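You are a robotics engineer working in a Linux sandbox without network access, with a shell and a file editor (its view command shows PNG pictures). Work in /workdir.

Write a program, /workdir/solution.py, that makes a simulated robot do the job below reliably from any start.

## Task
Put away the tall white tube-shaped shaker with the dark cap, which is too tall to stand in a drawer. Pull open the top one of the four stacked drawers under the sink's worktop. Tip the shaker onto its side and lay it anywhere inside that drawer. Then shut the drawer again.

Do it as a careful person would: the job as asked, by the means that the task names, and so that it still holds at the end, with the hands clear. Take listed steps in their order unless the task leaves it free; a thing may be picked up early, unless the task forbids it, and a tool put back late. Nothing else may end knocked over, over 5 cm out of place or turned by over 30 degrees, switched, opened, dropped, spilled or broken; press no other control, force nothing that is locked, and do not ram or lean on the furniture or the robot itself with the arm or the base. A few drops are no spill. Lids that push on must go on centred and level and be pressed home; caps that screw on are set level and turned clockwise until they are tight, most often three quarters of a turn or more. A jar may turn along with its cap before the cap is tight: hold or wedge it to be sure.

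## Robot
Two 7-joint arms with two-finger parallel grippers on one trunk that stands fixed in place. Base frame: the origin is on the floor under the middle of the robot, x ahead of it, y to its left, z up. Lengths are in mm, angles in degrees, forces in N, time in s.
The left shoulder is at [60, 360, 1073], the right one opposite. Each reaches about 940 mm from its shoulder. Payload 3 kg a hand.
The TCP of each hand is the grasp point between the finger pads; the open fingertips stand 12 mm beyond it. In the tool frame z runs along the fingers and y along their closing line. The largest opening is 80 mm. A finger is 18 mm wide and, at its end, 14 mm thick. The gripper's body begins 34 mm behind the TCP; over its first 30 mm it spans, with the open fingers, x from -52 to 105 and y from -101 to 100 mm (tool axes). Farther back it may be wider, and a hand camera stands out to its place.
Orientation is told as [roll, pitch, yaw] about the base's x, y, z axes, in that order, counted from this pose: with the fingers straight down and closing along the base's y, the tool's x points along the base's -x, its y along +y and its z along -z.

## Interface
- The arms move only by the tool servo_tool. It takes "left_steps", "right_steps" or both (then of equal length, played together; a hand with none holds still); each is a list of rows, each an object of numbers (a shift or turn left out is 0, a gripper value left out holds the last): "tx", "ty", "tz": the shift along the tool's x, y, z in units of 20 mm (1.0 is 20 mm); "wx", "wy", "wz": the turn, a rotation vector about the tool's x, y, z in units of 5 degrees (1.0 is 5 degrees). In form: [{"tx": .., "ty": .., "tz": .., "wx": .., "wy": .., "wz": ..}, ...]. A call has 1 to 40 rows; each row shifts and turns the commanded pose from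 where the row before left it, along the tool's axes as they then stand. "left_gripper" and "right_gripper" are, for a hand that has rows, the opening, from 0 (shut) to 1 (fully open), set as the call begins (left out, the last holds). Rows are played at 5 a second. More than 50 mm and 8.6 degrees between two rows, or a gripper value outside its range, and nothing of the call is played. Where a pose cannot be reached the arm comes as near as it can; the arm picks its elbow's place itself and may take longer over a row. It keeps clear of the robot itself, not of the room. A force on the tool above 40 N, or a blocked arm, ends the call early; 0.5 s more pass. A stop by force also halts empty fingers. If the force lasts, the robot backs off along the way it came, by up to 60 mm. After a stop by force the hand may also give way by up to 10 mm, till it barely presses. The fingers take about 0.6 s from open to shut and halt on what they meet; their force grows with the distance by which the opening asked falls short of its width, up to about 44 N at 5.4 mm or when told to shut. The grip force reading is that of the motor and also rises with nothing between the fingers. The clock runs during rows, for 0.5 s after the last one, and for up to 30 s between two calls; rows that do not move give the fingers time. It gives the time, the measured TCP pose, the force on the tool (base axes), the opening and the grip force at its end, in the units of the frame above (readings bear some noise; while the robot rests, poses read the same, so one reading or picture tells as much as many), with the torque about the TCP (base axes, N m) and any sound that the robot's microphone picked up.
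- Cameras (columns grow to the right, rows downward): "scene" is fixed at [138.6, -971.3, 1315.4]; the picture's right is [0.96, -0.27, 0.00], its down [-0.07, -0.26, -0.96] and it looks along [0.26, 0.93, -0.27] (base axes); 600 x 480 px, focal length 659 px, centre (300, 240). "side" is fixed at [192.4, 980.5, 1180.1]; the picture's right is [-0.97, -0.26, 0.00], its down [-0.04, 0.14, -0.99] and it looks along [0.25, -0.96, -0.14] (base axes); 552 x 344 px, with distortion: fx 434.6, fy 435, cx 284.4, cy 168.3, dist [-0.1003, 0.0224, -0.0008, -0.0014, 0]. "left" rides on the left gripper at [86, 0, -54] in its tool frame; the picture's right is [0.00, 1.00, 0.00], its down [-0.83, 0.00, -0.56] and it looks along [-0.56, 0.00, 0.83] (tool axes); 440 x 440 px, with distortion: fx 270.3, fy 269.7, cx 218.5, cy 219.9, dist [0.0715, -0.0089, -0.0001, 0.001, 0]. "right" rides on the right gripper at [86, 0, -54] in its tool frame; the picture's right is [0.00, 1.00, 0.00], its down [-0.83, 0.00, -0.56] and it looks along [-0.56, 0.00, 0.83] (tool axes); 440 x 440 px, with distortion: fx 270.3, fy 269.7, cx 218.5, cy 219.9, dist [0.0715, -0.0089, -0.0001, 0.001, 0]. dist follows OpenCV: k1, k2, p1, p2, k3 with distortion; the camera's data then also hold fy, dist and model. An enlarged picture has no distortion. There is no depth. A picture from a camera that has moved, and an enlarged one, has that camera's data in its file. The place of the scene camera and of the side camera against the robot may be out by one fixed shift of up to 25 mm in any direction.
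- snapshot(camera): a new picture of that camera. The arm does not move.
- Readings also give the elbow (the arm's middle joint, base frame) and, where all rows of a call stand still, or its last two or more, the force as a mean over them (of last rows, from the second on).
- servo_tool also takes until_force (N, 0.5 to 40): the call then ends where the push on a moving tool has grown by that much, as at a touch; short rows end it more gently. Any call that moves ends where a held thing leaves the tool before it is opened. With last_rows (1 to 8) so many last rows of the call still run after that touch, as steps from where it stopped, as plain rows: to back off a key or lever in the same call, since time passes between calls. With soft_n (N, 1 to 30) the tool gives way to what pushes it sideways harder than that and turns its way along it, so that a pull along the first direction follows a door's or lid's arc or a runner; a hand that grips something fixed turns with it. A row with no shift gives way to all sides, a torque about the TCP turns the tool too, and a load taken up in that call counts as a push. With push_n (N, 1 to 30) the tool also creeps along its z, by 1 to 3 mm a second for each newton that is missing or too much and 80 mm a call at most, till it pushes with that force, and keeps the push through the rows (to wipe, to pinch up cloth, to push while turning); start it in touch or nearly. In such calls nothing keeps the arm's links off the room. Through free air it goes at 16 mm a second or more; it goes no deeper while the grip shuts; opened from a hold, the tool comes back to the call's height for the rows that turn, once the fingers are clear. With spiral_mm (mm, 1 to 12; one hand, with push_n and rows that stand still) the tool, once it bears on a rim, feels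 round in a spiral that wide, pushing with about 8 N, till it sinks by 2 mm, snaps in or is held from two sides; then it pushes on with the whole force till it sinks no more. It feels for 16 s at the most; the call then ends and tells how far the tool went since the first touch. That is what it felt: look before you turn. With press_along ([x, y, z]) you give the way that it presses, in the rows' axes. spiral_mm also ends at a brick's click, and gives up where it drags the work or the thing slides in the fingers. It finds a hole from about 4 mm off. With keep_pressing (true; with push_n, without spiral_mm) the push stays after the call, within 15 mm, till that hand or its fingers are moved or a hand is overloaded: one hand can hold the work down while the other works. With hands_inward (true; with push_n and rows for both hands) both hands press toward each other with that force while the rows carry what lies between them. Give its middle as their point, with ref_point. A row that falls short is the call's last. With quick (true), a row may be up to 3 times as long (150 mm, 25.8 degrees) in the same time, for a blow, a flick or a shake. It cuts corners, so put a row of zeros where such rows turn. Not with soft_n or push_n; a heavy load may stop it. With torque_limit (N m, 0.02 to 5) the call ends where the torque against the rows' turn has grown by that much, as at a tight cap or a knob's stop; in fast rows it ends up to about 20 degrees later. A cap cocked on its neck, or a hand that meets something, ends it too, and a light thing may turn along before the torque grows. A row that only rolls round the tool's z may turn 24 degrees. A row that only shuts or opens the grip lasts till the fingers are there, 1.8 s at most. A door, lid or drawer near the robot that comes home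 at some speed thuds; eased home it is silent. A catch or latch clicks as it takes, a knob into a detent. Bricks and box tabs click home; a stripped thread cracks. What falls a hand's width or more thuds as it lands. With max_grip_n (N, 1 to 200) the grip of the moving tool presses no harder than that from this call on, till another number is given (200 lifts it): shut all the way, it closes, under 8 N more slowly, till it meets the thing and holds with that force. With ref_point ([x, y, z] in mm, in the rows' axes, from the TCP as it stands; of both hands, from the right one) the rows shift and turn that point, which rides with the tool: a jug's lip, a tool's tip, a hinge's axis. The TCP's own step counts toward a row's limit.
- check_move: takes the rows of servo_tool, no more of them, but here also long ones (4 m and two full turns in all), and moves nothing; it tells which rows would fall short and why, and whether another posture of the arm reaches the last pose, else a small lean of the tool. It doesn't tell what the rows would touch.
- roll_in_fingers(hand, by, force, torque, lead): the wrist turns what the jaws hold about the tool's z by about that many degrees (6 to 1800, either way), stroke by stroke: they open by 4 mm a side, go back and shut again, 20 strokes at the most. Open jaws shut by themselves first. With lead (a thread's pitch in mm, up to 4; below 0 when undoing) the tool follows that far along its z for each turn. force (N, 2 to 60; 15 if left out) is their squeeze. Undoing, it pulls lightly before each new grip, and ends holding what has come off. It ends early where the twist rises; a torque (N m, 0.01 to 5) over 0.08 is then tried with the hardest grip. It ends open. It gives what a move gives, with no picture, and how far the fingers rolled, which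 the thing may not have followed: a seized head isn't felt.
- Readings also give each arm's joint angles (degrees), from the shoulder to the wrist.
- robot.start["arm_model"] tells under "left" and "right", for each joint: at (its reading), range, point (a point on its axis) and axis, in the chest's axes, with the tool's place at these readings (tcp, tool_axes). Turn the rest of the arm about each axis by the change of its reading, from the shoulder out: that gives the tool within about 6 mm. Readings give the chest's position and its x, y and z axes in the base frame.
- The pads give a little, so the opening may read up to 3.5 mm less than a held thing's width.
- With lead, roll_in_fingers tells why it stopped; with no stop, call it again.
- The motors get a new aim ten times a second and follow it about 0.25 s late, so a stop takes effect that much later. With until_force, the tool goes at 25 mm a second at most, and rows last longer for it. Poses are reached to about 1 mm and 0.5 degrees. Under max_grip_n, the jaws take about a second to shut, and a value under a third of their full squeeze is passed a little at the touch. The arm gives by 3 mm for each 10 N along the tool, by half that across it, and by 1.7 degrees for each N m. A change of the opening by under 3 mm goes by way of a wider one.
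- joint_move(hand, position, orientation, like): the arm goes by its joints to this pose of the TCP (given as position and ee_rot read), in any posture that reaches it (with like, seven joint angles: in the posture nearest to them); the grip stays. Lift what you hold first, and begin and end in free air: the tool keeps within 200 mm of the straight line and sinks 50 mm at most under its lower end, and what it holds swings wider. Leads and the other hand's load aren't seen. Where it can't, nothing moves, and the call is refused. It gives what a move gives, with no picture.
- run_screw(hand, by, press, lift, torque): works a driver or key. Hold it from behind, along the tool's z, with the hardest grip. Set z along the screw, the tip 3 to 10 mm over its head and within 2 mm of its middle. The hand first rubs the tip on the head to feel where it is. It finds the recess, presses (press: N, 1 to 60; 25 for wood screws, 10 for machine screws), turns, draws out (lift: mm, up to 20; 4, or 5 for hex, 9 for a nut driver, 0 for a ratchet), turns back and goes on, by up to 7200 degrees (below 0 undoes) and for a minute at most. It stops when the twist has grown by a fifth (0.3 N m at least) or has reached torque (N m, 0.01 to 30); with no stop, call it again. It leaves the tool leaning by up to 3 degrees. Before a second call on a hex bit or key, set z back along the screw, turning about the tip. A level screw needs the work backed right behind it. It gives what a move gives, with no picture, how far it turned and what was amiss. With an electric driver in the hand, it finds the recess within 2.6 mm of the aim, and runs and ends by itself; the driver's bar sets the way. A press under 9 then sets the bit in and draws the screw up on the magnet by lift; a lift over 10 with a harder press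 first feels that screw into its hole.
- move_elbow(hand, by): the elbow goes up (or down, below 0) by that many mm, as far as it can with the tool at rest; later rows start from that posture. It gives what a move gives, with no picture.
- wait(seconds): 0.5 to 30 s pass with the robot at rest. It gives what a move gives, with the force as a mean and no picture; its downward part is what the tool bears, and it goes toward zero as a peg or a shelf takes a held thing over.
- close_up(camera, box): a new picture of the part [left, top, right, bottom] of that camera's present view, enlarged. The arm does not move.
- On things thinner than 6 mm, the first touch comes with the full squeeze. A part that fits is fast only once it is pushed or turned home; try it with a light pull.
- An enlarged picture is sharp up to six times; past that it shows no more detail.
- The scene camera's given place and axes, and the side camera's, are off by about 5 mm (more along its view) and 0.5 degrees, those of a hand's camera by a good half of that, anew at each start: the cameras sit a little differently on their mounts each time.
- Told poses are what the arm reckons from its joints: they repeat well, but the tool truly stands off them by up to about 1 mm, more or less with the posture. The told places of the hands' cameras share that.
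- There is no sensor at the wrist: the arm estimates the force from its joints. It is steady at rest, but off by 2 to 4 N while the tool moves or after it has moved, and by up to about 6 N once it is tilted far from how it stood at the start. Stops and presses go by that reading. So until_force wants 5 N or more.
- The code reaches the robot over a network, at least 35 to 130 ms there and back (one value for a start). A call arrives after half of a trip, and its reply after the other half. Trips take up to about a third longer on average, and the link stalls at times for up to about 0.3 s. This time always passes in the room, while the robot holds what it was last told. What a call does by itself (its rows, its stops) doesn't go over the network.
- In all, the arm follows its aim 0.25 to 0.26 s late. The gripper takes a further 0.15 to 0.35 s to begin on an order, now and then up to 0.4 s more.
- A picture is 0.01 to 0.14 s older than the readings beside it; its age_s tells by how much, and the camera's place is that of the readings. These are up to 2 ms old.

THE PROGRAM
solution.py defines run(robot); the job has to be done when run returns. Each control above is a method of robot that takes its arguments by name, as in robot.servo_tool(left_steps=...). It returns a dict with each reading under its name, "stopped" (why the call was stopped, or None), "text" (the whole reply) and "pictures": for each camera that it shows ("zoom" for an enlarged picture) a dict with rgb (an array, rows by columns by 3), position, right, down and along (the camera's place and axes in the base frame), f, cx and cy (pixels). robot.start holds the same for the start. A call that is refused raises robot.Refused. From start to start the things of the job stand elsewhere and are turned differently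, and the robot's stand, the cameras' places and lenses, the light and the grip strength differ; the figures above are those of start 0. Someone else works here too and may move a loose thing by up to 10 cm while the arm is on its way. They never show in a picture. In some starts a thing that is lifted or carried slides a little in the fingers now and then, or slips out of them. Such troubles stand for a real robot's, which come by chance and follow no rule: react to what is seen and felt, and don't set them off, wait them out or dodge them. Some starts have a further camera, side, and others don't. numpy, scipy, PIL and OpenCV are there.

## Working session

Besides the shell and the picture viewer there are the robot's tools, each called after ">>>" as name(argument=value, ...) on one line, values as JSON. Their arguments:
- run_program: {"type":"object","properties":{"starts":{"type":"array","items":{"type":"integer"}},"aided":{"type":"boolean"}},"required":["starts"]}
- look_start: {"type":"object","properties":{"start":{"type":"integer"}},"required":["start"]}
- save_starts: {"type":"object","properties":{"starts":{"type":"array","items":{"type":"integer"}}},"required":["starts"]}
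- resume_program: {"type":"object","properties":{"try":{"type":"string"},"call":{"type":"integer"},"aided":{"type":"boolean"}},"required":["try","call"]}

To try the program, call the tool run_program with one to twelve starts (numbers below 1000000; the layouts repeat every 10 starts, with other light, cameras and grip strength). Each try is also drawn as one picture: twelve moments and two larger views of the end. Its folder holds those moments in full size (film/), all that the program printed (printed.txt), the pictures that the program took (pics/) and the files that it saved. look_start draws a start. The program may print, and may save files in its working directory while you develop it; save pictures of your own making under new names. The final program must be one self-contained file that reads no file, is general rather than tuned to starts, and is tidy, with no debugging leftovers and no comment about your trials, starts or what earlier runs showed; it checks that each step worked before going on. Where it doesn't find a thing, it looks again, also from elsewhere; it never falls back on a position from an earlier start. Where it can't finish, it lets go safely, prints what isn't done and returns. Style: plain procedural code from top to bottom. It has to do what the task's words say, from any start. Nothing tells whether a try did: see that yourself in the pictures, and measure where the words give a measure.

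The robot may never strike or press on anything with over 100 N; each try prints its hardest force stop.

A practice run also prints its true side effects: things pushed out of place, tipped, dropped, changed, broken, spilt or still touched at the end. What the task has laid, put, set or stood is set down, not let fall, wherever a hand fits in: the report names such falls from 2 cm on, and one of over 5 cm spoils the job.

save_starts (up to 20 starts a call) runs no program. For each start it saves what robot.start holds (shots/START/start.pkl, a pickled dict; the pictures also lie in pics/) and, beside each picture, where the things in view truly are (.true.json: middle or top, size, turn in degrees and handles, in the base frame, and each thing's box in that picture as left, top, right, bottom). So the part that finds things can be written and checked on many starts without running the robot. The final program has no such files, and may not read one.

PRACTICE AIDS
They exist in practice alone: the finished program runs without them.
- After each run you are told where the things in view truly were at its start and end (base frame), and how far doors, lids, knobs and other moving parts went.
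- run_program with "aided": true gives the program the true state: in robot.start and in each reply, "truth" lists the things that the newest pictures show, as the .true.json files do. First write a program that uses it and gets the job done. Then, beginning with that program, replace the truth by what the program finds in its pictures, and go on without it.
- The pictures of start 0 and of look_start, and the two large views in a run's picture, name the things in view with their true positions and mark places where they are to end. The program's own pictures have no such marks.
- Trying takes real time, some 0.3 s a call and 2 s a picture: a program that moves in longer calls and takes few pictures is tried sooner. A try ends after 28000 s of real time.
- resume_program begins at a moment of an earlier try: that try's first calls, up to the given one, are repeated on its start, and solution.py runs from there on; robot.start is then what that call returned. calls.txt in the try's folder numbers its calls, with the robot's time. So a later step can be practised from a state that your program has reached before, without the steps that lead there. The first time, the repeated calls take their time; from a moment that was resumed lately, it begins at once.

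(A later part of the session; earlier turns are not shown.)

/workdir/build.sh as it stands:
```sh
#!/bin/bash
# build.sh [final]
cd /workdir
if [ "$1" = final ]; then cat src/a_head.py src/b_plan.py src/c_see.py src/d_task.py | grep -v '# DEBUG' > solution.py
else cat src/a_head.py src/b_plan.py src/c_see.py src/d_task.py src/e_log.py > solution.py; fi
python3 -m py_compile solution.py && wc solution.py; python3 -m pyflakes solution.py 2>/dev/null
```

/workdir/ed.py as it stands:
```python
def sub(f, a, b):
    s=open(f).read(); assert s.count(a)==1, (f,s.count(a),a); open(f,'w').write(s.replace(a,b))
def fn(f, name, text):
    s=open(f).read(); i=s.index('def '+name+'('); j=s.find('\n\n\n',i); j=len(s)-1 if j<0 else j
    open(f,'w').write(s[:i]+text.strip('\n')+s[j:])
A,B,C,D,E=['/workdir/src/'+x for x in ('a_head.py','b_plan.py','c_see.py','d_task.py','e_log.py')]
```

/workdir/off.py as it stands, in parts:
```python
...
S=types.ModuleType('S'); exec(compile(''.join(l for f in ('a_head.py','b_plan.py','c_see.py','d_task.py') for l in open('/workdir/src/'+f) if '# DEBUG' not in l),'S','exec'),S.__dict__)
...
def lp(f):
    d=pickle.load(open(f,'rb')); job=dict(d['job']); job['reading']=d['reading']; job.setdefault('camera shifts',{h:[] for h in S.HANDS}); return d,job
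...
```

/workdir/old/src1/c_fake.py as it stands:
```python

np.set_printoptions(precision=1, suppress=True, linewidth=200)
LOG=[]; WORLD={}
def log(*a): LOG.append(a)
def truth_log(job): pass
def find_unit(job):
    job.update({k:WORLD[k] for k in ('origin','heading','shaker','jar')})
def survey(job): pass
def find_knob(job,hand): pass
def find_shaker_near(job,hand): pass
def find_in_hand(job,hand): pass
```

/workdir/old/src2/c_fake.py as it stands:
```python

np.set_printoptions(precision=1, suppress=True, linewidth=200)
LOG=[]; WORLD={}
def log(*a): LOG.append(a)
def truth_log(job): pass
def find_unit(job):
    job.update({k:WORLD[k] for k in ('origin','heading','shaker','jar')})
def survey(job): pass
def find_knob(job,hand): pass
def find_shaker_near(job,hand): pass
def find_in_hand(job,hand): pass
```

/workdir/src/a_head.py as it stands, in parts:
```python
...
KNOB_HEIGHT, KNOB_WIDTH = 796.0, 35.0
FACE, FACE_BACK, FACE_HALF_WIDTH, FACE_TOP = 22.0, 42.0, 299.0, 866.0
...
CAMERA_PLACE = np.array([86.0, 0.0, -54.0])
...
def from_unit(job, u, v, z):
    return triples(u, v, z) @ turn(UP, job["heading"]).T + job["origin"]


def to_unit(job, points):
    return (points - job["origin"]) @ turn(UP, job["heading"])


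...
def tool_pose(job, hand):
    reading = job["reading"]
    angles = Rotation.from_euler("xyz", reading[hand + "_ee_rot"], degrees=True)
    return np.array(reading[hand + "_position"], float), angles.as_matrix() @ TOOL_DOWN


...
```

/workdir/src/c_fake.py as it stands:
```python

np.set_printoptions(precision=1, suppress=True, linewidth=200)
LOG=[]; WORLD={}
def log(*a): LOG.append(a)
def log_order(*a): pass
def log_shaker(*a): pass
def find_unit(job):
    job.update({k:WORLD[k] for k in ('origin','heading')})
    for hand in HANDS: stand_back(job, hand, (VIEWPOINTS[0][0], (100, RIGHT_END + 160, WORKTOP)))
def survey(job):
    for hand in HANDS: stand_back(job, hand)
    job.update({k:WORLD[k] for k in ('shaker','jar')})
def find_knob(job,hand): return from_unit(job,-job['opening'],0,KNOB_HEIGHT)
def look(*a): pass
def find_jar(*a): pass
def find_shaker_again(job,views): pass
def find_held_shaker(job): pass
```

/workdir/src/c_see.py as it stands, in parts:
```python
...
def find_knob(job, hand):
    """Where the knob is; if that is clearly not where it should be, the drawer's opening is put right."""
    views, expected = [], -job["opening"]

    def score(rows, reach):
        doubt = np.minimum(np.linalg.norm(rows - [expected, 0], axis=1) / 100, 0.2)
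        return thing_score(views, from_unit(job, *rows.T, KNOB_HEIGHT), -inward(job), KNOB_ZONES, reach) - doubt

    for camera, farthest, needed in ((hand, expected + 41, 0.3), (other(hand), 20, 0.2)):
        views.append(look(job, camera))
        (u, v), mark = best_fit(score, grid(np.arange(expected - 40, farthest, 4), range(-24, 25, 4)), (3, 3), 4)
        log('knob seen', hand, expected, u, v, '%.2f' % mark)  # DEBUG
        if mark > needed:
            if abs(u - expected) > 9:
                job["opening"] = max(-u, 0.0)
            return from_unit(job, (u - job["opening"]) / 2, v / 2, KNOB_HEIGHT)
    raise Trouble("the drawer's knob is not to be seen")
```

```bash
cd /workdir && python3 - <<'EOF'
from ed import *
sub(C,'''    views, expected = [], -job["opening"]

    def score(rows, reach):
        doubt''','''    views, expected = [], -job["opening"]
    position, rotation = tool_pose(job, hand)
    if to_unit(job, position + rotation @ CAMERA_PLACE)[0] > expected + FACE:  # the drawer's face hides it
        return from_unit(job, expected, 0, KNOB_HEIGHT)

    def score(rows, reach):
        doubt''')
EOF
./build.sh; (timeout 560 python3 fake.py $(seq 0 2 39) > v/f0.txt 2>&1 & timeout 560 python3 fake.py $(seq 1 2 39) > v/f1.txt 2>&1; wait); sort -n v/f0.txt v/f1.txt | sed "s/'//g" | cut -c1-240
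```

```text
 1178  7529 58659 solution.py
0 [594 -29   0 137 146 206 -14] cpu 13 t 131 miss 0.0 [(knob, 73, l, 32), (knob, 539, l, 24), (shaker, 2215, l, 23), (drawer, 1425, l, 10), (knob, 307, l, 26), (knob, 83, l, 28)] [] 
1 [ 644 -178    0  262  205  306 -100] cpu 11 t 118 miss 0.0 [(knob, 20, l, 40), (shaker, 1467, l, 36), (drawer, 1603, l, 12), (knob, 219, l, 25), (knob, 180, l, 31)] [] 
2 [ 688  506   45   54  -58  190 -200] cpu 8 t 85 miss 0.0 [(knob, 406, l, 19), (shaker, 1287, l, 21), (drawer, 1328, l, 11), (knob, 384, l, 19)] [] 
3 [ 494 -129    0  362  342  394 -101] cpu 11 t 134 miss 0.0 [(knob, 54, l, 34), (knob, 225, l, 33), (shaker, 531, l, 32), (drawer, 1337, l, 14), (knob, 156, l, 35), (knob, 53, l, 34)] [] 
4 [ 544 -179    0  345  249  365 -101] cpu 11 t 131 miss 0.0 [(knob, 37, l, 33), (knob, 131, l, 47), (shaker, 983, l, 33), (drawer, 1477, l, 15), (knob, 149, l, 47), (knob, 57, l, 29)] [] 
5 [ 688  506   45  260  148  200 -150] cpu 7 t 84 miss 0.0 [(knob, 339, l, 21), (shaker, 1261, l, 24), (drawer, 1411, l, 15), (knob, 366, l, 18)] [] 
6 [ 844 -129    0   54  153  250 -100] cpu 9 t 98 miss 0.0 [(knob, 145, r, 33), (shaker, 1539, l, 35), (drawer, 971, l, 11), (knob, 111, r, 23)] [] 
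7 [ 544 -178    0  211  325  206   92] cpu 12 t 133 miss 0.0 [(knob, 39, l, 33), (knob, 119, l, 47), (shaker, 1675, l, 27), (drawer, 1399, l, 11), (knob, 144, l, 49), (knob, 47, l, 29)] [] 
8 [541 -87 -45 244 170 206  40] cpu 8 t 85 miss 0.0 [(knob, 76, l, 36), (shaker, 2182, r, 105), (drawer, 150, r, 76), (knob, 101, l, 30)] [] 
9 [ 694 -128    0  204  301  206  -65] cpu 10 t 96 miss 0.0 [(knob, 56, l, 35), (shaker, 1061, l, 30), (drawer, 1449, l, 13), (knob, 40, l, 31)] [] 
10 [ 594 -221    0  314  288  402 -159] cpu 12 t 141 miss 0.0 [(knob, 48, l, 35), (knob, 162, l, 43), (shaker, 173, l, 38), (drawer, 1541, l, 13), (knob, 256, l, 49), (knob, 69, l, 29)] [] 
11 [ 494 -221    0  261 -135  190  170] cpu 11 t 142 miss 0.0 [(knob, 9, l, 101), (knob, 70, l, 84), (shaker, 1608, r, 518), (drawer, 1, r, 139), (knob, 49, l, 84), (knob, 11, l, 99)] [] 
12 [506 476  45 140  71 272 -23] cpu 6 t 90 miss 0.0 [(knob, 164, l, 30), (shaker, 954, l, 99), (drawer, 274, l, 97), (knob, 245, l, 28)] [] 
13 [ 741  141   20   51  333  416 -100] cpu 10 t 89 miss 0.0 [(knob, 270, l, 29), (shaker, 1150, l, 23), (drawer, 1642, l, 9), (knob, 121, l, 30)] [] 
14 [ 530  157  -20  308   61  287 -124] cpu 13 t 134 miss 0.0 [(knob, 30, r, 71), (knob, 35, r, 88), (shaker, 1979, r, 39), (drawer, 1565, r, 14), (knob, 46, r, 89), (knob, 13, r, 70)] [] 
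15 [ 641 -415  -20  171 -126  304 -159] cpu 11 t 140 miss 0.0 [(knob, 134, r, 25), (knob, 168, l, 46), (shaker, 1108, r, 27), (drawer, 634, r, 17), (knob, 171, l, 41), (knob, 80, r, 29)] [] 
16 [ 682  299   45   83   34  318 -211] cpu 10 t 89 miss 0.0 [(knob, 591, l, 15), (shaker, 1095, l, 24), (drawer, 1341, l, 10), (knob, 628, l, 14)] [] 
17 [ 794 -121    0   52  -55  195  -26] cpu 9 t 96 miss 0.0 [(knob, 115, r, 42), (shaker, 1098, r, 29), (drawer, 1056, r, 10), (knob, 69, r, 40)] [] 
18 [ 619  -35  -20  148 -106  412   17] cpu 10 t 89 miss 0.0 [(knob, 51, r, 33), (shaker, 2242, r, 23), (drawer, 1308, r, 10), (knob, 42, r, 33)] [] 
19 [ 541  653   45  276  138  180 -150] cpu 6 t 85 miss 0.0 [(knob, 214, l, 32), (shaker, 944, l, 37), (drawer, 464, l, 25), (knob, 43, l, 41)] [] 
20 [ 572  -18  -20   93  127  260 -190] cpu 13 t 133 miss 0.0 [(knob, 112, r, 30), (knob, 516, r, 19), (shaker, 2306, l, 24), (drawer, 1009, l, 14), (knob, 413, r, 19), (knob, 139, r, 26)] [] 
21 [ 706  235   20  123  303  339 -127] cpu 10 t 93 miss 0.0 [(knob, 160, l, 42), (shaker, 1191, l, 23), (drawer, 1444, l, 11), (knob, 90, l, 42)] [] 
22 [600  89  20  81 196 274 195] cpu 12 t 134 miss 0.0 [(knob, 180, l, 27), (knob, 618, l, 15), (shaker, 1831, l, 23), (drawer, 1146, l, 10), (knob, 339, l, 20), (knob, 302, l, 19)] [] 
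23 [744  29   0  95 -90 326 138] cpu 9 t 96 miss 0.0 [(knob, 98, r, 35), (shaker, 1878, l, 29), (drawer, 1100, l, 12), (knob, 77, r, 27)] [] 
24 [ 694 -321    0   80  244  371   79] cpu 13 t 145 miss 0.0 [(knob, 119, r, 35), (knob, 132, l, 48), (shaker, 2018, r, 25), (drawer, 1382, r, 16), (knob, 83, l, 43), (knob, 61, r, 35)] [] 
25 [ 544 -371    0  325  -86  211  102] cpu 16 t 69 miss 0.0 [(knob, 11, r, 121), (knob, 1, l, 131, noroute), (knob, 2, l, 131), (knob, 1, l, 126, noroute)] [Trouble: no clear way was found to the knob., Not done:] 
26 [ 581 -287  -20   74  228  370   10] cpu 11 t 132 miss 0.0 [(knob, 90, l, 44), (knob, 255, l, 22), (shaker, 2028, r, 27), (drawer, 305, r, 18), (knob, 147, l, 19), (knob, 124, l, 37)] [] 
27 [744 179   0  92  22 401 112] cpu 14 t 135 miss 0.0 [(knob, 378, l, 25), (knob, 260, r, 24), (shaker, 1196, l, 26), (drawer, 1537, l, 10), (knob, 251, r, 20), (knob, 542, l, 20)] [] 
28 [ 723 -470  -45  318 -133  164  -82] cpu 7 t 89 miss 0.0 [(knob, 511, r, 17), (shaker, 455, r, 37), (drawer, 776, r, 14), (knob, 61, r, 20)] [] 
29 [578 294  20 316 365 314  38] cpu 10 t 135 miss 0.0 [(knob, 166, l, 33), (knob, 373, r, 25), (shaker, 947, l, 34), (drawer, 440, l, 24), (knob, 328, r, 20), (knob, 121, r, 36)] [] 
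30 [ 544 -221    0   82  164  361  144] cpu 12 t 140 miss 0.0 [(knob, 7, l, 72), (knob, 79, l, 68), (shaker, 2332, l, 28), (drawer, 1587, l, 10), (knob, 146, l, 69), (knob, 26, l, 43)] [] 
31 [ 647  617   45  285  100  333 -203] cpu 8 t 88 miss 0.0 [(knob, 241, l, 22), (shaker, 771, l, 31), (drawer, 1449, l, 18), (knob, 185, l, 23)] [] 
32 [ 299 -824  -45  285  290  274  -87] cpu 8 t 148 miss 0.0 [(knob, 9, r, 50), (knob, 4, r, 116), (shaker, 902, r, 38), (drawer, 115, r, 39), (knob, 1, r, 71), (knob, 14, r, 58)] [] 
33 [ 694  329    0  234   79  258 -190] cpu 13 t 142 miss 0.0 [(knob, 111, l, 31), (knob, 136, r, 49), (shaker, 1042, l, 27), (drawer, 1415, l, 20), (knob, 119, r, 47), (knob, 74, l, 31)] [] 
34 [444 279   0 135 195 281 111] cpu 2 t 8 miss 0.0 [] [Trouble: no clear way was found to the knob., Not done:] 
35 [794 179   0  77 221 189  96] cpu 11 t 115 miss 0.0 [(knob, 60, l, 40), (shaker, 1230, l, 29), (drawer, 983, l, 11), (knob, 356, r, 21), (knob, 183, l, 26)] [] 
36 [544  29   0 119 -65 215  18] cpu 12 t 135 miss 0.0 [(knob, 50, r, 33), (knob, 376, r, 46), (shaker, 2545, r, 24), (drawer, 1091, r, 11), (knob, 321, r, 47), (knob, 73, r, 29)] [] 
37 [ 794 -121    0   74  222  236  -31] cpu 9 t 93 miss 0.0 [(knob, 115, r, 42), (shaker, 1760, l, 31), (drawer, 1001, l, 10), (knob, 86, r, 34)] [] 
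38 [ 644  129    0  302  186  402 -203] cpu 8 t 96 miss 0.0 [(knob, 46, r, 37), (shaker, 1147, l, 26), (drawer, 792, l, 19), (knob, 65, r, 31)] [] 
39 [713 -69 -20  98  12 306 112] cpu 10 t 95 miss 0.0 [(knob, 114, r, 31), (shaker, 2302, r, 26), (drawer, 1372, r, 11), (knob, 76, r, 24)] [] 
```

>>> run_program(starts=[40,41,42,43,44,45,46,47,48,49,58,57], aided=true)

```text
start 40: the program ran to its end; ended at 199 s after 117 calls; force stops 0; side effects: none; picture: runs/012_start40/film.png
truly, at the start (base frame, mm): top sink unit drawer middle [825.0, -28.0, 778.0], slid to 0.0 (shut 0.0, open 475.0); garlic powder shaker middle [731.0, 117.0, 994.0], turned 116.0 degrees; garlic shaker flip lid middle [732.0, 118.0, 1084.0], turned to -0.0 degrees (shut 0.0, open 135.0); lid middle [800.0, -43.0, 993.0], turned 90.0 degrees; garlic shaker cap middle [731.0, 117.0, 1071.0], turned 116.0 degrees; mustard jar middle [800.0, -43.0, 953.0], turned 90.0 degrees
truly, at the end (base frame, mm): top sink unit drawer middle [825.0, -28.0, 778.0], slid to 0.1 (shut 0.0, open 475.0); garlic powder shaker middle [772.0, -24.0, 786.0], turned -140.0 degrees
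truly, parts that move: top sink unit drawer slides from 0 (shut) to 475 (open) mm: 0 at the start, 0 to 300.1 on the way, 0.1 at the end; garlic shaker flip lid turns from 0 (shut) to 135 (open) degrees: -0 at the start, -0 to -0 on the way, 0 at the end; second sink unit drawer slides from 0 (shut) to 475 (open) mm: 0 at the start, 0 to 0 on the way, 0 at the end; third sink unit drawer slides from 0 (shut) to 475 (open) mm: 0 at the start, 0 to 0 on the way, 0 at the end
The shaker lies in the top drawer, and the drawer is shut.

start 41: the program ran to its end; ended at 148 s after 86 calls; force stops 0; side effects: none; picture: runs/012_start41/film.png
truly, at the start (base frame, mm): top sink unit drawer middle [875.0, -178.0, 778.0], slid to 0.0 (shut 0.0, open 475.0); garlic powder shaker middle [906.0, 27.0, 994.0], turned 41.0 degrees; garlic shaker flip lid middle [907.0, 26.0, 1084.0], turned to -0.0 degrees (shut 0.0, open 135.0); garlic shaker cap middle [906.0, 27.0, 1071.0], turned 41.0 degrees
truly, at the end (base frame, mm): top sink unit drawer middle [875.0, -178.0, 778.0], slid to 0.0 (shut 0.0, open 475.0); garlic powder shaker middle [794.0, -274.0, 786.0], turned 141.0 degrees
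truly, parts that move: top sink unit drawer slides from 0 (shut) to 475 (open) mm: 0 at the start, 0 to 300.2 on the way, 0 at the end; garlic shaker flip lid turns from 0 (shut) to 135 (open) degrees: -0 at the start, -0 to -0 on the way, 0 at the end; second sink unit drawer slides from 0 (shut) to 475 (open) mm: 0 at the start, 0 to 0 on the way, 0 at the end; third sink unit drawer slides from 0 (shut) to 475 (open) mm: 0 at the start, 0 to 0 on the way, 0 at the end
The shaker lies in the top drawer, and the drawer is shut.

start 42: the program ran to its end; ended at 136 s after 75 calls; force stops 0; side effects: none; picture: runs/012_start42/film.png
truly, at the start (base frame, mm): top sink unit drawer middle [851.0, 669.0, 778.0], slid to 0.0 (shut 0.0, open 475.0); garlic powder shaker middle [767.0, 503.0, 994.0], turned 32.0 degrees; garlic shaker flip lid middle [768.0, 502.0, 1084.0], turned to -0.0 degrees (shut 0.0, open 135.0); garlic shaker cap middle [767.0, 503.0, 1071.0], turned 32.0 degrees
truly, at the end (base frame, mm): top sink unit drawer middle [851.0, 669.0, 778.0], slid to 0.0 (shut 0.0, open 475.0); garlic powder shaker middle [807.0, 622.0, 786.0], turned 89.0 degrees
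truly, parts that move: top sink unit drawer slides from 0 (shut) to 475 (open) mm: 0 at the start, 0 to 299.3 on the way, 0 at the end; garlic shaker flip lid turns from 0 (shut) to 135 (open) degrees: -0 at the start, -0 to -0 on the way, 0 at the end; second sink unit drawer slides from 0 (shut) to 475 (open) mm: 0 at the start, 0 to 0 on the way, 0 at the end; third sink unit drawer slides from 0 (shut) to 475 (open) mm: 0 at the start, 0 to 0 on the way, 0 at the end
The shaker lies in the top drawer, and the drawer is shut.

start 43: the program ran to its end; ended at 208 s after 121 calls; force stops 0; side effects: none; picture: runs/012_start43/film.png
truly, at the start (base frame, mm): top sink unit drawer middle [725.0, -128.0, 778.0], slid to 0.0 (shut 0.0, open 475.0); garlic powder shaker middle [856.0, 213.0, 994.0], turned 70.0 degrees; garlic shaker flip lid middle [857.0, 213.0, 1084.0], turned to -0.0 degrees (shut 0.0, open 135.0); garlic shaker cap middle [856.0, 213.0, 1071.0], turned 70.0 degrees; lid middle [888.0, -230.0, 993.0], turned 90.0 degrees; mustard jar middle [888.0, -230.0, 953.0], turned 90.0 degrees
truly, at the end (base frame, mm): top sink unit drawer middle [725.0, -128.0, 778.0], slid to 0.1 (shut 0.0, open 475.0); garlic powder shaker middle [651.0, -225.0, 786.0], turned 141.0 degrees
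truly, parts that move: top sink unit drawer slides from 0 (shut) to 475 (open) mm: 0 at the start, 0 to 298.2 on the way, 0.1 at the end; garlic shaker flip lid turns from 0 (shut) to 135 (open) degrees: -0 at the start, -0 to -0 on the way, 0 at the end; second sink unit drawer slides from 0 (shut) to 475 (open) mm: 0 at the start, 0 to 0 on the way, 0 at the end; third sink unit drawer slides from 0 (shut) to 475 (open) mm: 0 at the start, 0 to 0 on the way, 0 at the end; tap lever turns from 0 (shut) to 40 (open) degrees: -0 at the start, -0 to -0 on the way, -0 at the end; tap spout turns from 0 (shut) to 60 (open) degrees: 0 at the start, 0 to 0 on the way, 0 at the end
The shaker lies in the top drawer, and the drawer is shut.

start 44: the program ran to its end; ended at 220 s after 122 calls; force stops 0; side effects: none; picture: runs/012_start44/film.png
truly, at the start (base frame, mm): top sink unit drawer middle [775.0, -178.0, 778.0], slid to 0.0 (shut 0.0, open 475.0); garlic powder shaker middle [889.0, 70.0, 994.0], turned 36.0 degrees; garlic shaker flip lid middle [890.0, 69.0, 1084.0], turned to -0.0 degrees (shut 0.0, open 135.0); garlic shaker cap middle [889.0, 70.0, 1071.0], turned 36.0 degrees
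truly, at the end (base frame, mm): top sink unit drawer middle [775.0, -178.0, 778.0], slid to 0.0 (shut 0.0, open 475.0); garlic powder shaker middle [700.0, -270.0, 786.0], turned 141.0 degrees
truly, parts that move: top sink unit drawer slides from 0 (shut) to 475 (open) mm: 0 at the start, 0 to 299.5 on the way, 0 at the end; garlic shaker flip lid turns from 0 (shut) to 135 (open) degrees: -0 at the start, -0 to -0 on the way, 0 at the end; second sink unit drawer slides from 0 (shut) to 475 (open) mm: 0 at the start, 0 to 0 on the way, 0 at the end; third sink unit drawer slides from 0 (shut) to 475 (open) mm: 0 at the start, 0 to 0 on the way, 0 at the end
The shaker lies in the top drawer, and the drawer is shut.

start 45: the program ran to its end; ended at 136 s after 82 calls; force stops 0; side effects: none; picture: runs/012_start45/film.png
truly, at the start (base frame, mm): top sink unit drawer middle [851.0, 669.0, 778.0], slid to 0.0 (shut 0.0, open 475.0); garlic powder shaker middle [767.0, 795.0, 994.0], turned 78.0 degrees
truly, at the end (base frame, mm): top sink unit drawer middle [851.0, 669.0, 778.0], slid to 0.5 (shut 0.0, open 475.0); garlic powder shaker middle [806.0, 614.0, 786.0], turned 89.0 degrees
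truly, parts that move: top sink unit drawer slides from 0 (shut) to 475 (open) mm: 0 at the start, 0 to 298.5 on the way, 0.5 at the end; garlic shaker flip lid turns from 0 (shut) to 135 (open) degrees: -0 at the start, -0 to -0 on the way, 0 at the end; second sink unit drawer slides from 0 (shut) to 475 (open) mm: 0 at the start, 0 to 0 on the way, 0 at the end; third sink unit drawer slides from 0 (shut) to 475 (open) mm: 0 at the start, 0 to 0 on the way, 0 at the end
The shaker lies in the top drawer, and the drawer is shut.

start 46: the program ran to its end; ended at 148 s after 86 calls; force stops 0; side effects: none; picture: runs/012_start46/film.png
truly, at the start (base frame, mm): top sink unit drawer middle [1075.0, -129.0, 778.0], slid to 0.0 (shut 0.0, open 475.0); garlic powder shaker middle [898.0, 24.0, 994.0], turned -22.0 degrees; garlic shaker flip lid middle [898.0, 23.0, 1084.0], turned to -0.0 degrees (shut 0.0, open 135.0); garlic shaker cap middle [898.0, 24.0, 1071.0], turned -22.0 degrees
truly, at the end (base frame, mm): top sink unit drawer middle [1075.0, -129.0, 778.0], slid to 0.2 (shut 0.0, open 475.0); garlic powder shaker middle [1008.0, -71.0, 786.0], turned -40.0 degrees
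truly, parts that move: top sink unit drawer slides from 0 (shut) to 475 (open) mm: 0 at the start, 0 to 298.4 on the way, 0.2 at the end; garlic shaker flip lid turns from 0 (shut) to 135 (open) degrees: -0 at the start, -0 to -0 on the way, 0 at the end; second sink unit drawer slides from 0 (shut) to 475 (open) mm: 0 at the start, 0 to 0 on the way, 0 at the end; third sink unit drawer slides from 0 (shut) to 475 (open) mm: 0 at the start, 0 to 0 on the way, 0 at the end
The shaker lies in the top drawer, and the drawer is shut.

start 47: the program ran to its end; ended at 211 s after 119 calls; force stops 0; side effects: none; picture: runs/012_start47/film.png
truly, at the start (base frame, mm): top sink unit drawer middle [775.0, -178.0, 778.0], slid to 0.0 (shut 0.0, open 475.0); garlic powder shaker middle [755.0, 147.0, 994.0], turned 123.0 degrees; garlic shaker flip lid middle [756.0, 148.0, 1084.0], turned to -0.0 degrees (shut 0.0, open 135.0); garlic shaker cap middle [755.0, 147.0, 1071.0], turned 123.0 degrees; lid middle [750.0, -86.0, 993.0], turned 90.0 degrees; mustard jar middle [750.0, -86.0, 953.0], turned 90.0 degrees
truly, at the end (base frame, mm): top sink unit drawer middle [775.0, -178.0, 778.0], slid to 0.1 (shut 0.0, open 475.0); garlic powder shaker middle [720.0, -182.0, 786.0], turned 140.0 degrees
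truly, parts that move: top sink unit drawer slides from 0 (shut) to 475 (open) mm: 0 at the start, 0 to 300.3 on the way, 0.1 at the end; garlic shaker flip lid turns from 0 (shut) to 135 (open) degrees: -0 at the start, -0 to -0 on the way, 0 at the end; second sink unit drawer slides from 0 (shut) to 475 (open) mm: 0 at the start, 0 to 0 on the way, 0 at the end; third sink unit drawer slides from 0 (shut) to 475 (open) mm: 0 at the start, 0 to 0 on the way, 0 at the end
The shaker lies in the top drawer, and the drawer is shut.

start 48: the program ran to its end; ended at 137 s after 84 calls; force stops 0; side effects: none; picture: runs/012_start48/film.png
truly, at the start (base frame, mm): top sink unit drawer middle [705.0, -250.0, 778.0], slid to 0.0 (shut 0.0, open 475.0); garlic powder shaker middle [834.0, -139.0, 994.0], turned -39.0 degrees; lid middle [715.0, -205.0, 993.0], turned 45.0 degrees; garlic shaker flip lid middle [834.0, -140.0, 1084.0], turned to -0.0 degrees (shut 0.0, open 135.0); mustard jar middle [715.0, -205.0, 953.0], turned 45.0 degrees; garlic shaker cap middle [834.0, -139.0, 1071.0], turned -39.0 degrees
truly, at the end (base frame, mm): top sink unit drawer middle [705.0, -250.0, 778.0], slid to -0.0 (shut 0.0, open 475.0); garlic powder shaker middle [653.0, -203.0, 786.0], turned -99.0 degrees
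truly, parts that move: top sink unit drawer slides from 0 (shut) to 475 (open) mm: 0 at the start, 0 to 254.6 on the way, -0 at the end; garlic shaker flip lid turns from 0 (shut) to 135 (open) degrees: -0 at the start, -0 to -0 on the way, 0 at the end; second sink unit drawer slides from 0 (shut) to 475 (open) mm: 0 at the start, 0 to 0 on the way, 0 at the end; third sink unit drawer slides from 0 (shut) to 475 (open) mm: 0 at the start, 0 to 0 on the way, 0 at the end
The shaker lies in the top drawer, and the drawer is shut.

start 49: the program ran to its end; ended at 153 s after 87 calls; force stops 0; side effects: none; picture: runs/012_start49/film.png
truly, at the start (base frame, mm): top sink unit drawer middle [925.0, -129.0, 778.0], slid to 0.0 (shut 0.0, open 475.0); garlic powder shaker middle [898.0, 173.0, 994.0], turned -93.0 degrees; garlic shaker flip lid middle [897.0, 173.0, 1084.0], turned to -0.0 degrees (shut 0.0, open 135.0); garlic shaker cap middle [898.0, 173.0, 1071.0], turned -93.0 degrees; lid middle [900.0, -193.0, 993.0], turned 90.0 degrees; mustard jar middle [900.0, -193.0, 953.0], turned 90.0 degrees
truly, at the end (base frame, mm): top sink unit drawer middle [925.0, -129.0, 778.0], slid to 0.2 (shut 0.0, open 475.0); garlic powder shaker middle [868.0, -123.0, 786.0], turned 40.0 degrees
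truly, parts that move: top sink unit drawer slides from 0 (shut) to 475 (open) mm: 0 at the start, 0 to 298.5 on the way, 0.2 at the end; garlic shaker flip lid turns from 0 (shut) to 135 (open) degrees: -0 at the start, -0 to -0 on the way, 0 at the end; second sink unit drawer slides from 0 (shut) to 475 (open) mm: 0 at the start, 0 to 0 on the way, 0 at the end; third sink unit drawer slides from 0 (shut) to 475 (open) mm: 0 at the start, 0 to 0 on the way, 0 at the end
The shaker lies in the top drawer, and the drawer is shut.

start 58: the program ran to its end; ended at 152 s after 97 calls; force stops 0; side effects: none; picture: runs/012_start58/film.png
truly, at the start (base frame, mm): top sink unit drawer middle [705.0, -250.0, 778.0], slid to 0.0 (shut 0.0, open 475.0); garlic powder shaker middle [834.0, -139.0, 994.0], turned -39.0 degrees; lid middle [715.0, -205.0, 993.0], turned 45.0 degrees; mustard jar middle [715.0, -205.0, 953.0], turned 45.0 degrees; garlic shaker flip lid middle [834.0, -140.0, 1084.0], turned to -0.0 degrees (shut 0.0, open 135.0); garlic shaker cap middle [834.0, -139.0, 1071.0], turned -39.0 degrees
truly, at the end (base frame, mm): top sink unit drawer middle [705.0, -250.0, 778.0], slid to 0.0 (shut 0.0, open 475.0); garlic powder shaker middle [710.0, -181.0, 786.0], turned 172.0 degrees
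truly, parts that move: top sink unit drawer slides from 0 (shut) to 475 (open) mm: 0 at the start, 0 to 255.4 on the way, 0 at the end; garlic shaker flip lid turns from 0 (shut) to 135 (open) degrees: -0 at the start, -0 to -0 on the way, -0 at the end; second sink unit drawer slides from 0 (shut) to 475 (open) mm: 0 at the start, 0 to 0 on the way, 0 at the end; third sink unit drawer slides from 0 (shut) to 475 (open) mm: 0 at the start, 0 to 0 on the way, 0 at the end
The shaker lies in the top drawer, and the drawer is shut.

start 57: the program ran to its end; ended at 207 s after 118 calls; force stops 0; side effects: none; picture: runs/012_start57/film.png
truly, at the start (base frame, mm): top sink unit drawer middle [775.0, -178.0, 778.0], slid to 0.0 (shut 0.0, open 475.0); garlic powder shaker middle [755.0, 147.0, 994.0], turned 123.0 degrees; garlic shaker flip lid middle [756.0, 148.0, 1084.0], turned to -0.0 degrees (shut 0.0, open 135.0); garlic shaker cap middle [755.0, 147.0, 1071.0], turned 123.0 degrees; lid middle [750.0, -86.0, 993.0], turned 90.0 degrees; mustard jar middle [750.0, -86.0, 953.0], turned 90.0 degrees
truly, at the end (base frame, mm): top sink unit drawer middle [775.0, -178.0, 778.0], slid to 0.3 (shut 0.0, open 475.0); garlic powder shaker middle [713.0, -184.0, 787.0], turned 140.0 degrees
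truly, parts that move: top sink unit drawer slides from 0 (shut) to 475 (open) mm: 0 at the start, 0 to 299.6 on the way, 0.3 at the end; garlic shaker flip lid turns from 0 (shut) to 135 (open) degrees: -0 at the start, -0 to -0 on the way, -0 at the end; second sink unit drawer slides from 0 (shut) to 475 (open) mm: 0 at the start, 0 to 0 on the way, 0 at the end; third sink unit drawer slides from 0 (shut) to 475 (open) mm: 0 at the start, 0 to 0 on the way, 0 at the end
The shaker lies in the top drawer, and the drawer is shut.
```

```bash
cd /workdir && for d in runs/012_*; do echo "== $d $(grep -c REFUSED $d/log.txt) refused; cpu $(tail -1 $d/log.txt | cut -d' ' -f1)"; grep -E 'TROUBLE|unit [0-9]|HELDERR|NEARERR|knob seen|lowered|grasp|search yellow|true move must' $d/log.txt | awk '/unit [0-9]/{sub(/.*\] \[/,"U["); print; next} /HELDERR/{sub(/.*true held/,"H"); sub(/\] \[.*HELDERR/,"]"); print; next} /NEARERR/{sub(/.*NEARERR/,"N"); print; next} /knob seen/{printf "K%.0f,%.0f,%s\n",$6-$5,$7,$8; next} /lowered/{sub(/.*lowered/,"L"); sub(/\].*/,"]"); print; next} /grasp/{print "G",$3,$5,$6; next} /search yellow/{print "S" $NF; next} {print}' | tr '\n' ';' | sed 's/  */ /g'; echo; done
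```

```text
== runs/012_start40 0 refused; cpu 19.6
U[245.6 156.3];U[289.1 190.9];S1.25;K-4,-0,0.68;K-4,0,0.69;K-5,-0,0.67;K-5,1,0.52;S1.22;G left 0.0 88.0;S0.86;N [-0. -1.5 -0.1] jar [ 2.7 -0.2];S0.78;N [-0. -1.2 -0. ] jar [ 3.2 -0.6];H [-88. 0.7 2.1] 4.8;H [-88.4 -0.5 2.8] 4.4;L [-0.3 0.8 5.4];S1.24;K-5,0,0.54;K-6,-1,0.69;K-5,-0,0.68;K-5,0,0.64;
== runs/012_start41 0 refused; cpu 16.1
U[261.2 84.3];U[257.6 133.2];S1.02;K1,-4,0.72;K1,-5,0.74;S1.09;G left 0.0 88.0;S0.81;N [-0. 0.6 -0.4] jar [-2.9 0.4];S0.85;N [-0. 0.2 -0.8] jar [-2.7 0.4];H [-88.4 -0. 2.7] 3.4;H [-87.7 1. 2.1] 2.0;L [1.1 0. 0.7];S0.82;K12,-4,0.64;K-0,-4,0.71;
== runs/012_start42 0 refused; cpu 13.8
U[209.2 114.4];U[133.7 166.3];S1.32;K5,0,0.72;K3,1,0.81;S1.22;G left 0.0 88.0;S0.73;N [-0. -1. -1.5] jar [-0.1 2.4];S0.74;N [-0. -0.4 -0.9] jar [1.5 2.9];H [-87.9 0.1 2.8] 2.2;H [-87.6 -1.5 4.3] 5.3;L [ 0.6 0.2 -0.2];S0.83;K4,1,0.69;K7,-2,0.70;
== runs/012_start43 0 refused; cpu 17.6
U[190.7 194.1];U[155. 182.7];S0.99;K-0,-2,0.64;K-1,-2,0.76;K-2,-2,0.75;K0,-2,0.46;S1.06;G left 0.0 88.0;S0.76;N [ 0. -0.7 -3.2] jar [-5.1 1. ];S0.76;N [ 0. -0.2 -0.6] jar [-5.1 1.3];H [-88.3 -0.6 2. ] 3.0;H [-87.7 -0.1 2.6] 3.7;L [-0.6 -1.1 0.8];S0.79;K0,-0,0.41;K-2,-1,0.63;K-0,-1,0.72;K-0,-2,0.70;
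== runs/012_start44 0 refused; cpu 18.3
U[210.9 54.8];U[243.1 130.8];S1.23;K-1,-0,0.77;K-2,-1,0.81;K-4,1,0.46;K-4,-1,0.50;S1.23;G left 0.0 88.0;S0.80;N [-0. -0.4 1. ] jar [0.7 0.7];S0.80;N [ 0. -0.1 -1.1] jar [0.8 0.6];H [-88.2 -0.8 2.6] 3.8;H [-87.4 0.2 2. ] 4.7;L [ 0.7 -0.7 0.4];S0.78;K-4,1,0.54;K-4,0,0.48;K-2,-1,0.76;K-3,-1,0.76;
== runs/012_start45 0 refused; cpu 16.2
U[152.2 98. ];U[131.3 145.8];S1.41;K5,-2,0.80;K-4,-2,0.65;S1.36;G left 0.0 88.0;S0.76;N [-0. -1.4 1.4] jar [0.8 5.1];S0.78;N [-0. -0.9 0.6] jar [1.3 5.2];H [-88.9 -0.5 1.3] 6.5;H [-87.7 -0.4 1.6] 3.0;H [-87.3 -1.5 0.7] 2.9;L [ 1.6 -0. 0.7];S0.75;K2,-1,0.83;K-1,-1,0.74;
== runs/012_start46 0 refused; cpu 15.5
U[147.5 104.2];U[156.6 190.4];S1.16;K-2,2,0.86;K-1,0,0.94;S1.21;G left 0.0 88.0;S0.76;N [ 0. 0.6 -0.8] jar None;S0.76;N [-0. 0.2 -1. ] jar None;H [-87.3 0.6 3.6] 3.3;H [-87.8 0.5 3.2] 4.2;L [1.3 0.9 0.4];S1.42;K-3,0,0.87;K-3,2,0.80;
== runs/012_start47 0 refused; cpu 18.6
U[279.2 38.9];U[269.6 140.5];S1.15;K-0,-5,0.65;K-1,-4,0.68;K-3,-3,0.46;K-4,-4,0.51;S1.15;G left 0.0 88.0;S0.81;N [-0. 0.4 -1.4] jar [-1.9 2. ];S0.77;N [-0. 0.2 0.1] jar [-1.7 1.6];H [-87.9 1.1 1.5] 2.5;H [-86.4 0.2 1.8] 4.8;L [0.8 0.2 1.1];S0.92;K-4,-4,0.45;K-4,-2,0.39;K-3,-4,0.64;K-5,-4,0.64;
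== runs/012_start48 2 refused; cpu 16.4
U[283.7 46.9];U[218.8 138.2];S1.13;K-4,1,0.63;K-2,1,0.75;S1.10;G left 0.0 88.0;S0.77;N [ 0. -0.3 -1.2] jar [-2.8 -2.4];S0.75;N [-0. -0.3 -1.6] jar [-2.3 0.5];H [-88.3 0.6 3.8] 3.0;H [-87.4 -1.2 3.6] 5.7;L [ 0.2 -0.2 0.9];S1.04;K1,-0,0.53;K-0,-0,0.42;
== runs/012_start49 0 refused; cpu 21.4
U[285.8 152.8];U[210.6 180.9];S0.74;S0.35;K-3,-3,0.69;K-4,-4,0.68;S0.70;S0.12;S0.38;S0.16;G left 0.0 88.0;S0.86;N [ 0. 0. -4.3] jar [-12.8 -2.2];S0.83;N [-0. 0.2 -0.7] jar [-13.4 -2.3];H [-88.1 0.4 2.8] 2.2;H [-89. 0.3 2.5] 6.2;L [ 0.8 -0.3 0. ];S1.00;K-1,-4,0.70;K-1,-3,0.70;
== runs/012_start57 0 refused; cpu 18.3
U[251.7 62.6];U[214.5 142.1];S0.92;K2,-1,0.68;K1,-2,0.75;K-1,-0,0.50;K-1,-2,0.51;S0.89;G left 0.0 88.0;S0.83;N [-0. 0.9 -1.1] jar [-2.8 -2.4];S0.81;N [-0. 0.6 -0.4] jar [-2.8 -2.4];H [-89.1 -1.7 2.9] 3.9;H [-87.7 -0.1 1.9] 4.3;L [ 0.6 -0.3 1.6];S0.98;K-1,-1,0.55;K-2,-0,0.51;K-0,-1,0.74;K-1,-2,0.67;
== runs/012_start58 4 refused; cpu 20.2
U[240.4 35.4];U[180.9 138.7];S1.18;K-3,-2,0.78;K-2,-2,0.79;S1.15;G left 0.0 88.0;S0.80;N [ 0. -0.1 -2.7] jar [-0.7 0.7];S0.84;N [-0. -0. -1.8] jar [-1.4 1.7];H [-116.4 -1.6 4.4] 4.6;H [-134.9 1.6 28.5] 5.1;H [-135.2 0.8 28.1] 25.9;H [-134.6 1. 28.5] 28.4;L [ 1.1 0.4 -0.8];S1.46;K-6,-3,0.78;K-3,-2,0.77;
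```

View /workdir/runs/012_start58/film.png

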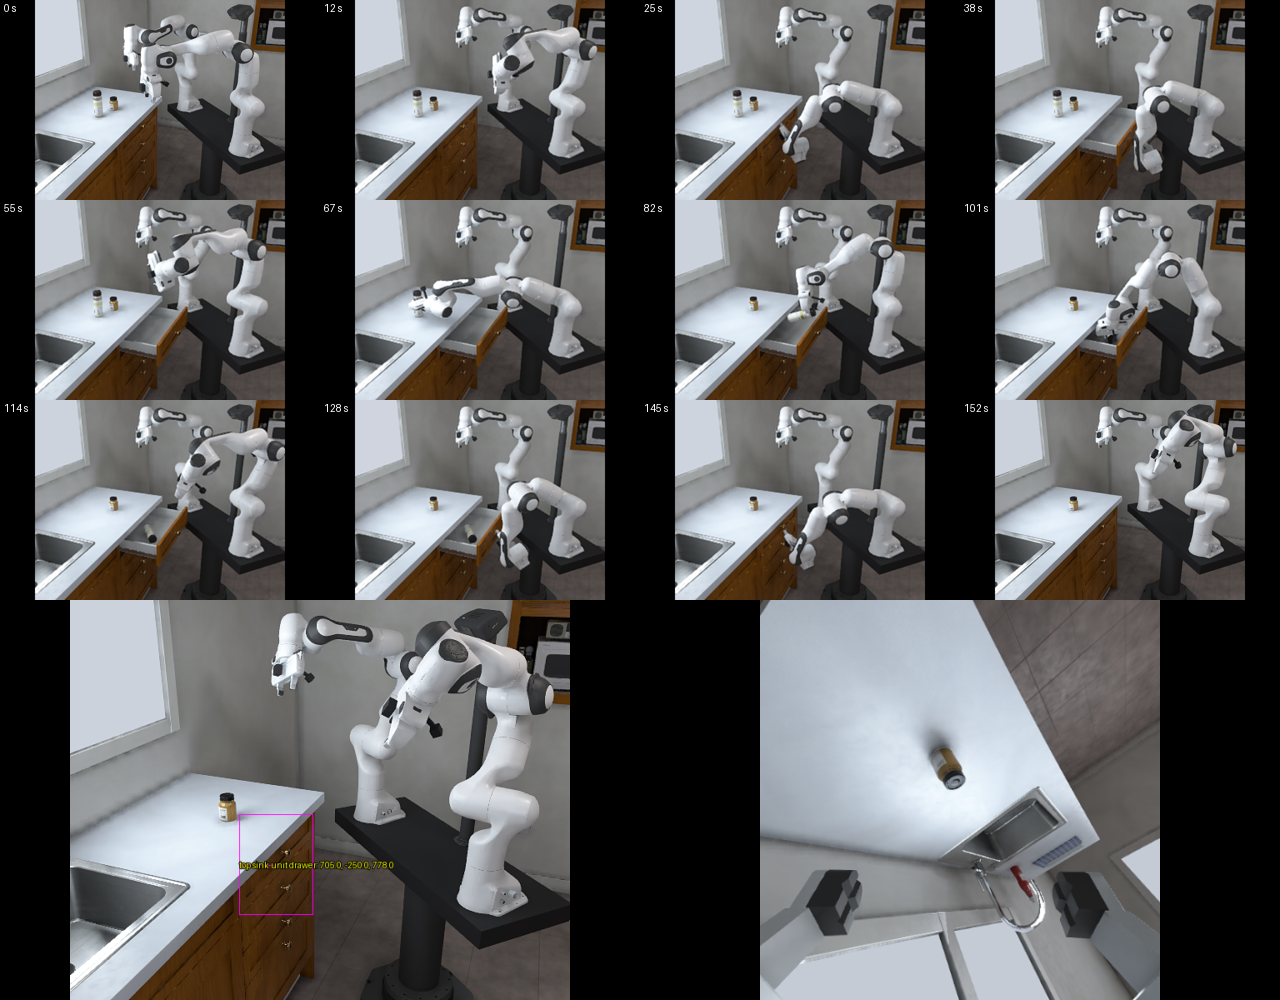

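```bash
cd /workdir && grep -A8 -B3 'knob seen left -29[0-9.]* -28' runs/012_start41/log.txt | cut -c1-180; grep -h -B1 REFUSED runs/012_*/log.txt | cut -c1-170; grep -E 'in hand|held|picture|plan the' runs/012_start58/log.txt | tail -32 | cut -c1-150; grep -E 'search|picture' runs/012_start49/log.txt | head -30; python3 - <<'EOF'
from off import *
for f in sorted(glob.glob('runs/012_start41/*.pkl'))[-3:]:
    d,j=lp(f); print(f,j['opening'],S.to_unit(j,np.array(d['truth']['top sink unit drawer']['handles'][0])))
EOF
```

```text
15.6    118.2 servo_tool left {'left_steps': 7, 'left_gripper': 0.75} [ 288.7 -172.7  803.6] gap 60.0 0.1 [-2.5, 2.1, 1.2] 
15.6 picture 23 left
15.6 pads left [-2.3 -0.4 -4. ] 0.59
15.7 knob seen left -299.9 -287.5 -4.2 0.64
15.7    119.6 servo_tool left {'left_steps': 3} [ 324.3 -175.8  800.5] gap 60.0 0.0 [-2.0, 2.0, 0.8] 
15.7    121.6 servo_tool left {'left_steps': 3, 'until_force': 12} [ 357.6 -176.8  795.1] gap 60.0 0.0 [-2.8, 2.2, 0.9] 
15.7    124.6 servo_tool left {'left_steps': 7, 'left_gripper': 0.0, 'soft_n': 6, 'max_grip_n': 24} [ 357.8 -178.3  796.5] gap 33.8 23.6 [-2.7, -1.3, 1.1] 
15.7    129.6 servo_tool left {'left_steps': 22, 'soft_n': 8} [ 619.4 -178.2  796.5] gap 33.6 24.4 [-4.4, -1.0, -1.4] 
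15.7    132.7 servo_tool left {'left_steps': 13, 'until_force': 18} [ 646.4 -178.1  796.5] gap 33.6 23.8 [-3.5, -0.6, -0.3] stopped in row 13 (left hand): the force on the tool cha
15.7    135.2 servo_tool left {'left_steps': 7, 'left_gripper': 0.75} [ 646.2 -178.3  797.3] gap 59.6 0.1 [-2.1, 2.0, 1.0] 
15.7    136.7 servo_tool left {'left_steps': 4} [ 591.5 -175.6  804.8] gap 59.6 0.2 [-1.0, 1.1, 0.9] 
15.7    true move garlic powder shaker [506.0, -274.0, 786.0] [794.0, -274.0, 786.0] 90
4.5 plan the knob 86 35.4 left 316 [  8.5  73.1  13.9  97.8 110.5 106.  -51.5] True
4.5 REFUSED [  3.9  42.9   7.2 117.4  75.4 100.3 -37.7] [  8.5  73.1  13.9  97.8 110.5 106.  -51.5]
4.5 plan the knob 86 35.7 left 316 [ -3.4  77.4  25.9  97.2  99.   95.8 -53.7] True
4.5 REFUSED [  3.9  42.9   7.2 117.4  75.4 100.3 -37.7] [ -3.4  77.4  25.9  97.2  99.   95.8 -53.7]
--
4.5 plan the knob 84 34.9 left 316 [  1.8  75.3  20.6  97.1 104.  100.4 -52.6] True
4.5 REFUSED [  4.2  51.3   3.2 112.5  83.5 100.  -43.5] [  1.8  75.3  20.6  97.1 104.  100.4 -52.6]
4.5 plan the knob 84 35.6 left 316 [ 12.4  72.3   9.9  97.8 114.2 109.  -50.1] True
4.5 REFUSED [  4.2  51.3   3.2 112.5  83.5 100.  -43.5] [ 12.4  72.3   9.9  97.8 114.2 109.  -50.1]
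4.6 plan the knob 84 35.8 left 316 [ 15.8  71.8   6.6  98.1 117.4 111.6 -49.1] True
4.6 REFUSED [  4.2  51.3   3.2 112.5  83.5 100.  -43.5] [ 15.8  71.8   6.6  98.1 117.4 111.6 -49.1]
--
19.3 plan the knob 68 35.1 left 316 [ 15.8  68.3 -11.1 128.9  95.6 135.3 -74.5] True
19.3 REFUSED [  6.1  42.  -24.  130.3  79.2 109.4 -70.3] [ 15.8  68.3 -11.1 128.9  95.6 135.3 -74.5]
9.7 picture 14 right
10.0 picture 15 left
10.1 picture 16 right
10.3 picture 17 left
10.4 picture 18 right
11.1 in hand [87.8  1.9  0. ] [113.9   1.5  -0.5] 1.30
11.1    held [-113.9    0.     0.9] [100.    0.    0.6]
11.1    true held [-116.4   -1.6    4.4] [100.    1.6  -0.2] HELDERR 4.6
12.7 plan the drawer 1184 74.8 left 249 [ 17.    2.6  19.5 132.7  -1.   45.1  27.1] True
12.8 picture 19 left
12.8 picture 20 right
13.6 in hand [113.9   1.5   0. ] [139.6   8.6  10.6] 1.26
13.6    held [-135.8   -0.    33.2] [ 98.4   0.  -17.8]
13.6    true held [-134.9    1.6   28.5] [ 98.6  -1.5 -16.7] HELDERR 5.1
14.6 plan the drawer 429 65.5 left 195 [ 19.2   2.2   4.2 133.1  14.   41.5 -76.8] True
14.6 picture 21 left
14.6 picture 22 right
15.5 in hand [139.6   8.6   0. ] [138.7   8.5   8.7] 1.08
15.5    held [-128.4   -0.    53. ] [ 94.6   0.  -32.4]
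15.5    true held [-135.2    0.8   28.1] [ 98.6  -0.4 -16.4] HELDERR 25.9
16.8 plan the drawer 695 114.1 left 187 [ 19.    2.3   8.5 133.5  27.2  41.7 -92.7] True
16.8 picture 23 left
16.8 picture 24 right
17.6 in hand [138.7   8.5   0. ] [138.    8.7   1.2] 1.24
17.6    held [-126.6   -0.    55.8] [ 93.9   0.  -34.5]
17.6    true held [-134.6    1.    28.5] [ 98.5  -0.5 -17.1] HELDERR 28.4
17.7 picture 25 left
17.7 picture 26 right
19.3 plan the knob 68 35.1 left 316 [ 15.8  68.3 -11.1 128.9  95.6 135.3 -74.5] True
19.6 plan the knob 68 36.6 left 315 [ -5.4  63.8   3.  135.9  90.7 116.3 -74.9] True
19.7 picture 27 left
19.8 picture 28 left
0.0 picture 1 scene
0.1 picture 2 side
0.1 picture 3 left
0.2 picture 4 right
1.8 picture 5 left
1.8 picture 6 right
2.7 picture 7 left
2.8 picture 8 right
3.0 search orange 2 True 910.0 [190.4 -71.  910. ] [  0.   0. 100.] 0.74
3.2 search yellow 2 True 910.0 [200.5 303.9 910. ] [  0.   0. 100.] 0.74
5.5 search yellow 2 False 910.0 [307.9 410.4 937. ] [-72.3 -69.1   0. ] 0.35
6.5 picture 9 left
6.6 picture 10 left
7.3 picture 11 left
7.4 picture 12 right
7.6 search orange 2 True 910.0 [202.  -62.7 910. ] [  0.   0. 100.] 0.74
7.8 search yellow 2 True 910.0 [201.9 301.6 910. ] [  0.   0. 100.] 0.70
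7.9 search yellow 2 True 760.0 [-65.6 229.7 760. ] [  0.   0. 100.] 0.12
10.0 search yellow 2 False 910.0 [308.1 412.  937. ] [-71.9 -69.5   0. ] 0.38
10.9 search yellow 2 False 760.0 [-20.  365.5 787. ] [ 22.8 -97.4   0. ] 0.16
14.7 picture 13 left
14.8 search yellow 1 True 910.0 [199.3 298.5 910. ] [  0.   0. 100.] 0.86
14.8 picture 14 right
15.1 search orange 2 True 910.0 [193.9 -68.6 910. ] [  0.   0. 100.] 0.53
15.1 picture 15 left
15.2 search yellow 1 True 910.0 [202.7 299.3 910. ] [  0.   0. 100.] 0.83
15.2 picture 16 right
15.4 search orange 2 True 910.0 [193.4 -68.8 910. ] [  0.   0. 100.] 0.52
15.4 picture 17 left
15.5 picture 18 right
runs/012_start41/22_right.pkl 299.89991060050386 [-287.7   -3.2  796. ]
runs/012_start41/23_left.pkl 299.89991060050386 [-287.7   -3.2  796. ]
runs/012_start41/24_left.pkl -1.1393412222873316 [  0.3  -2.7 796. ]
```

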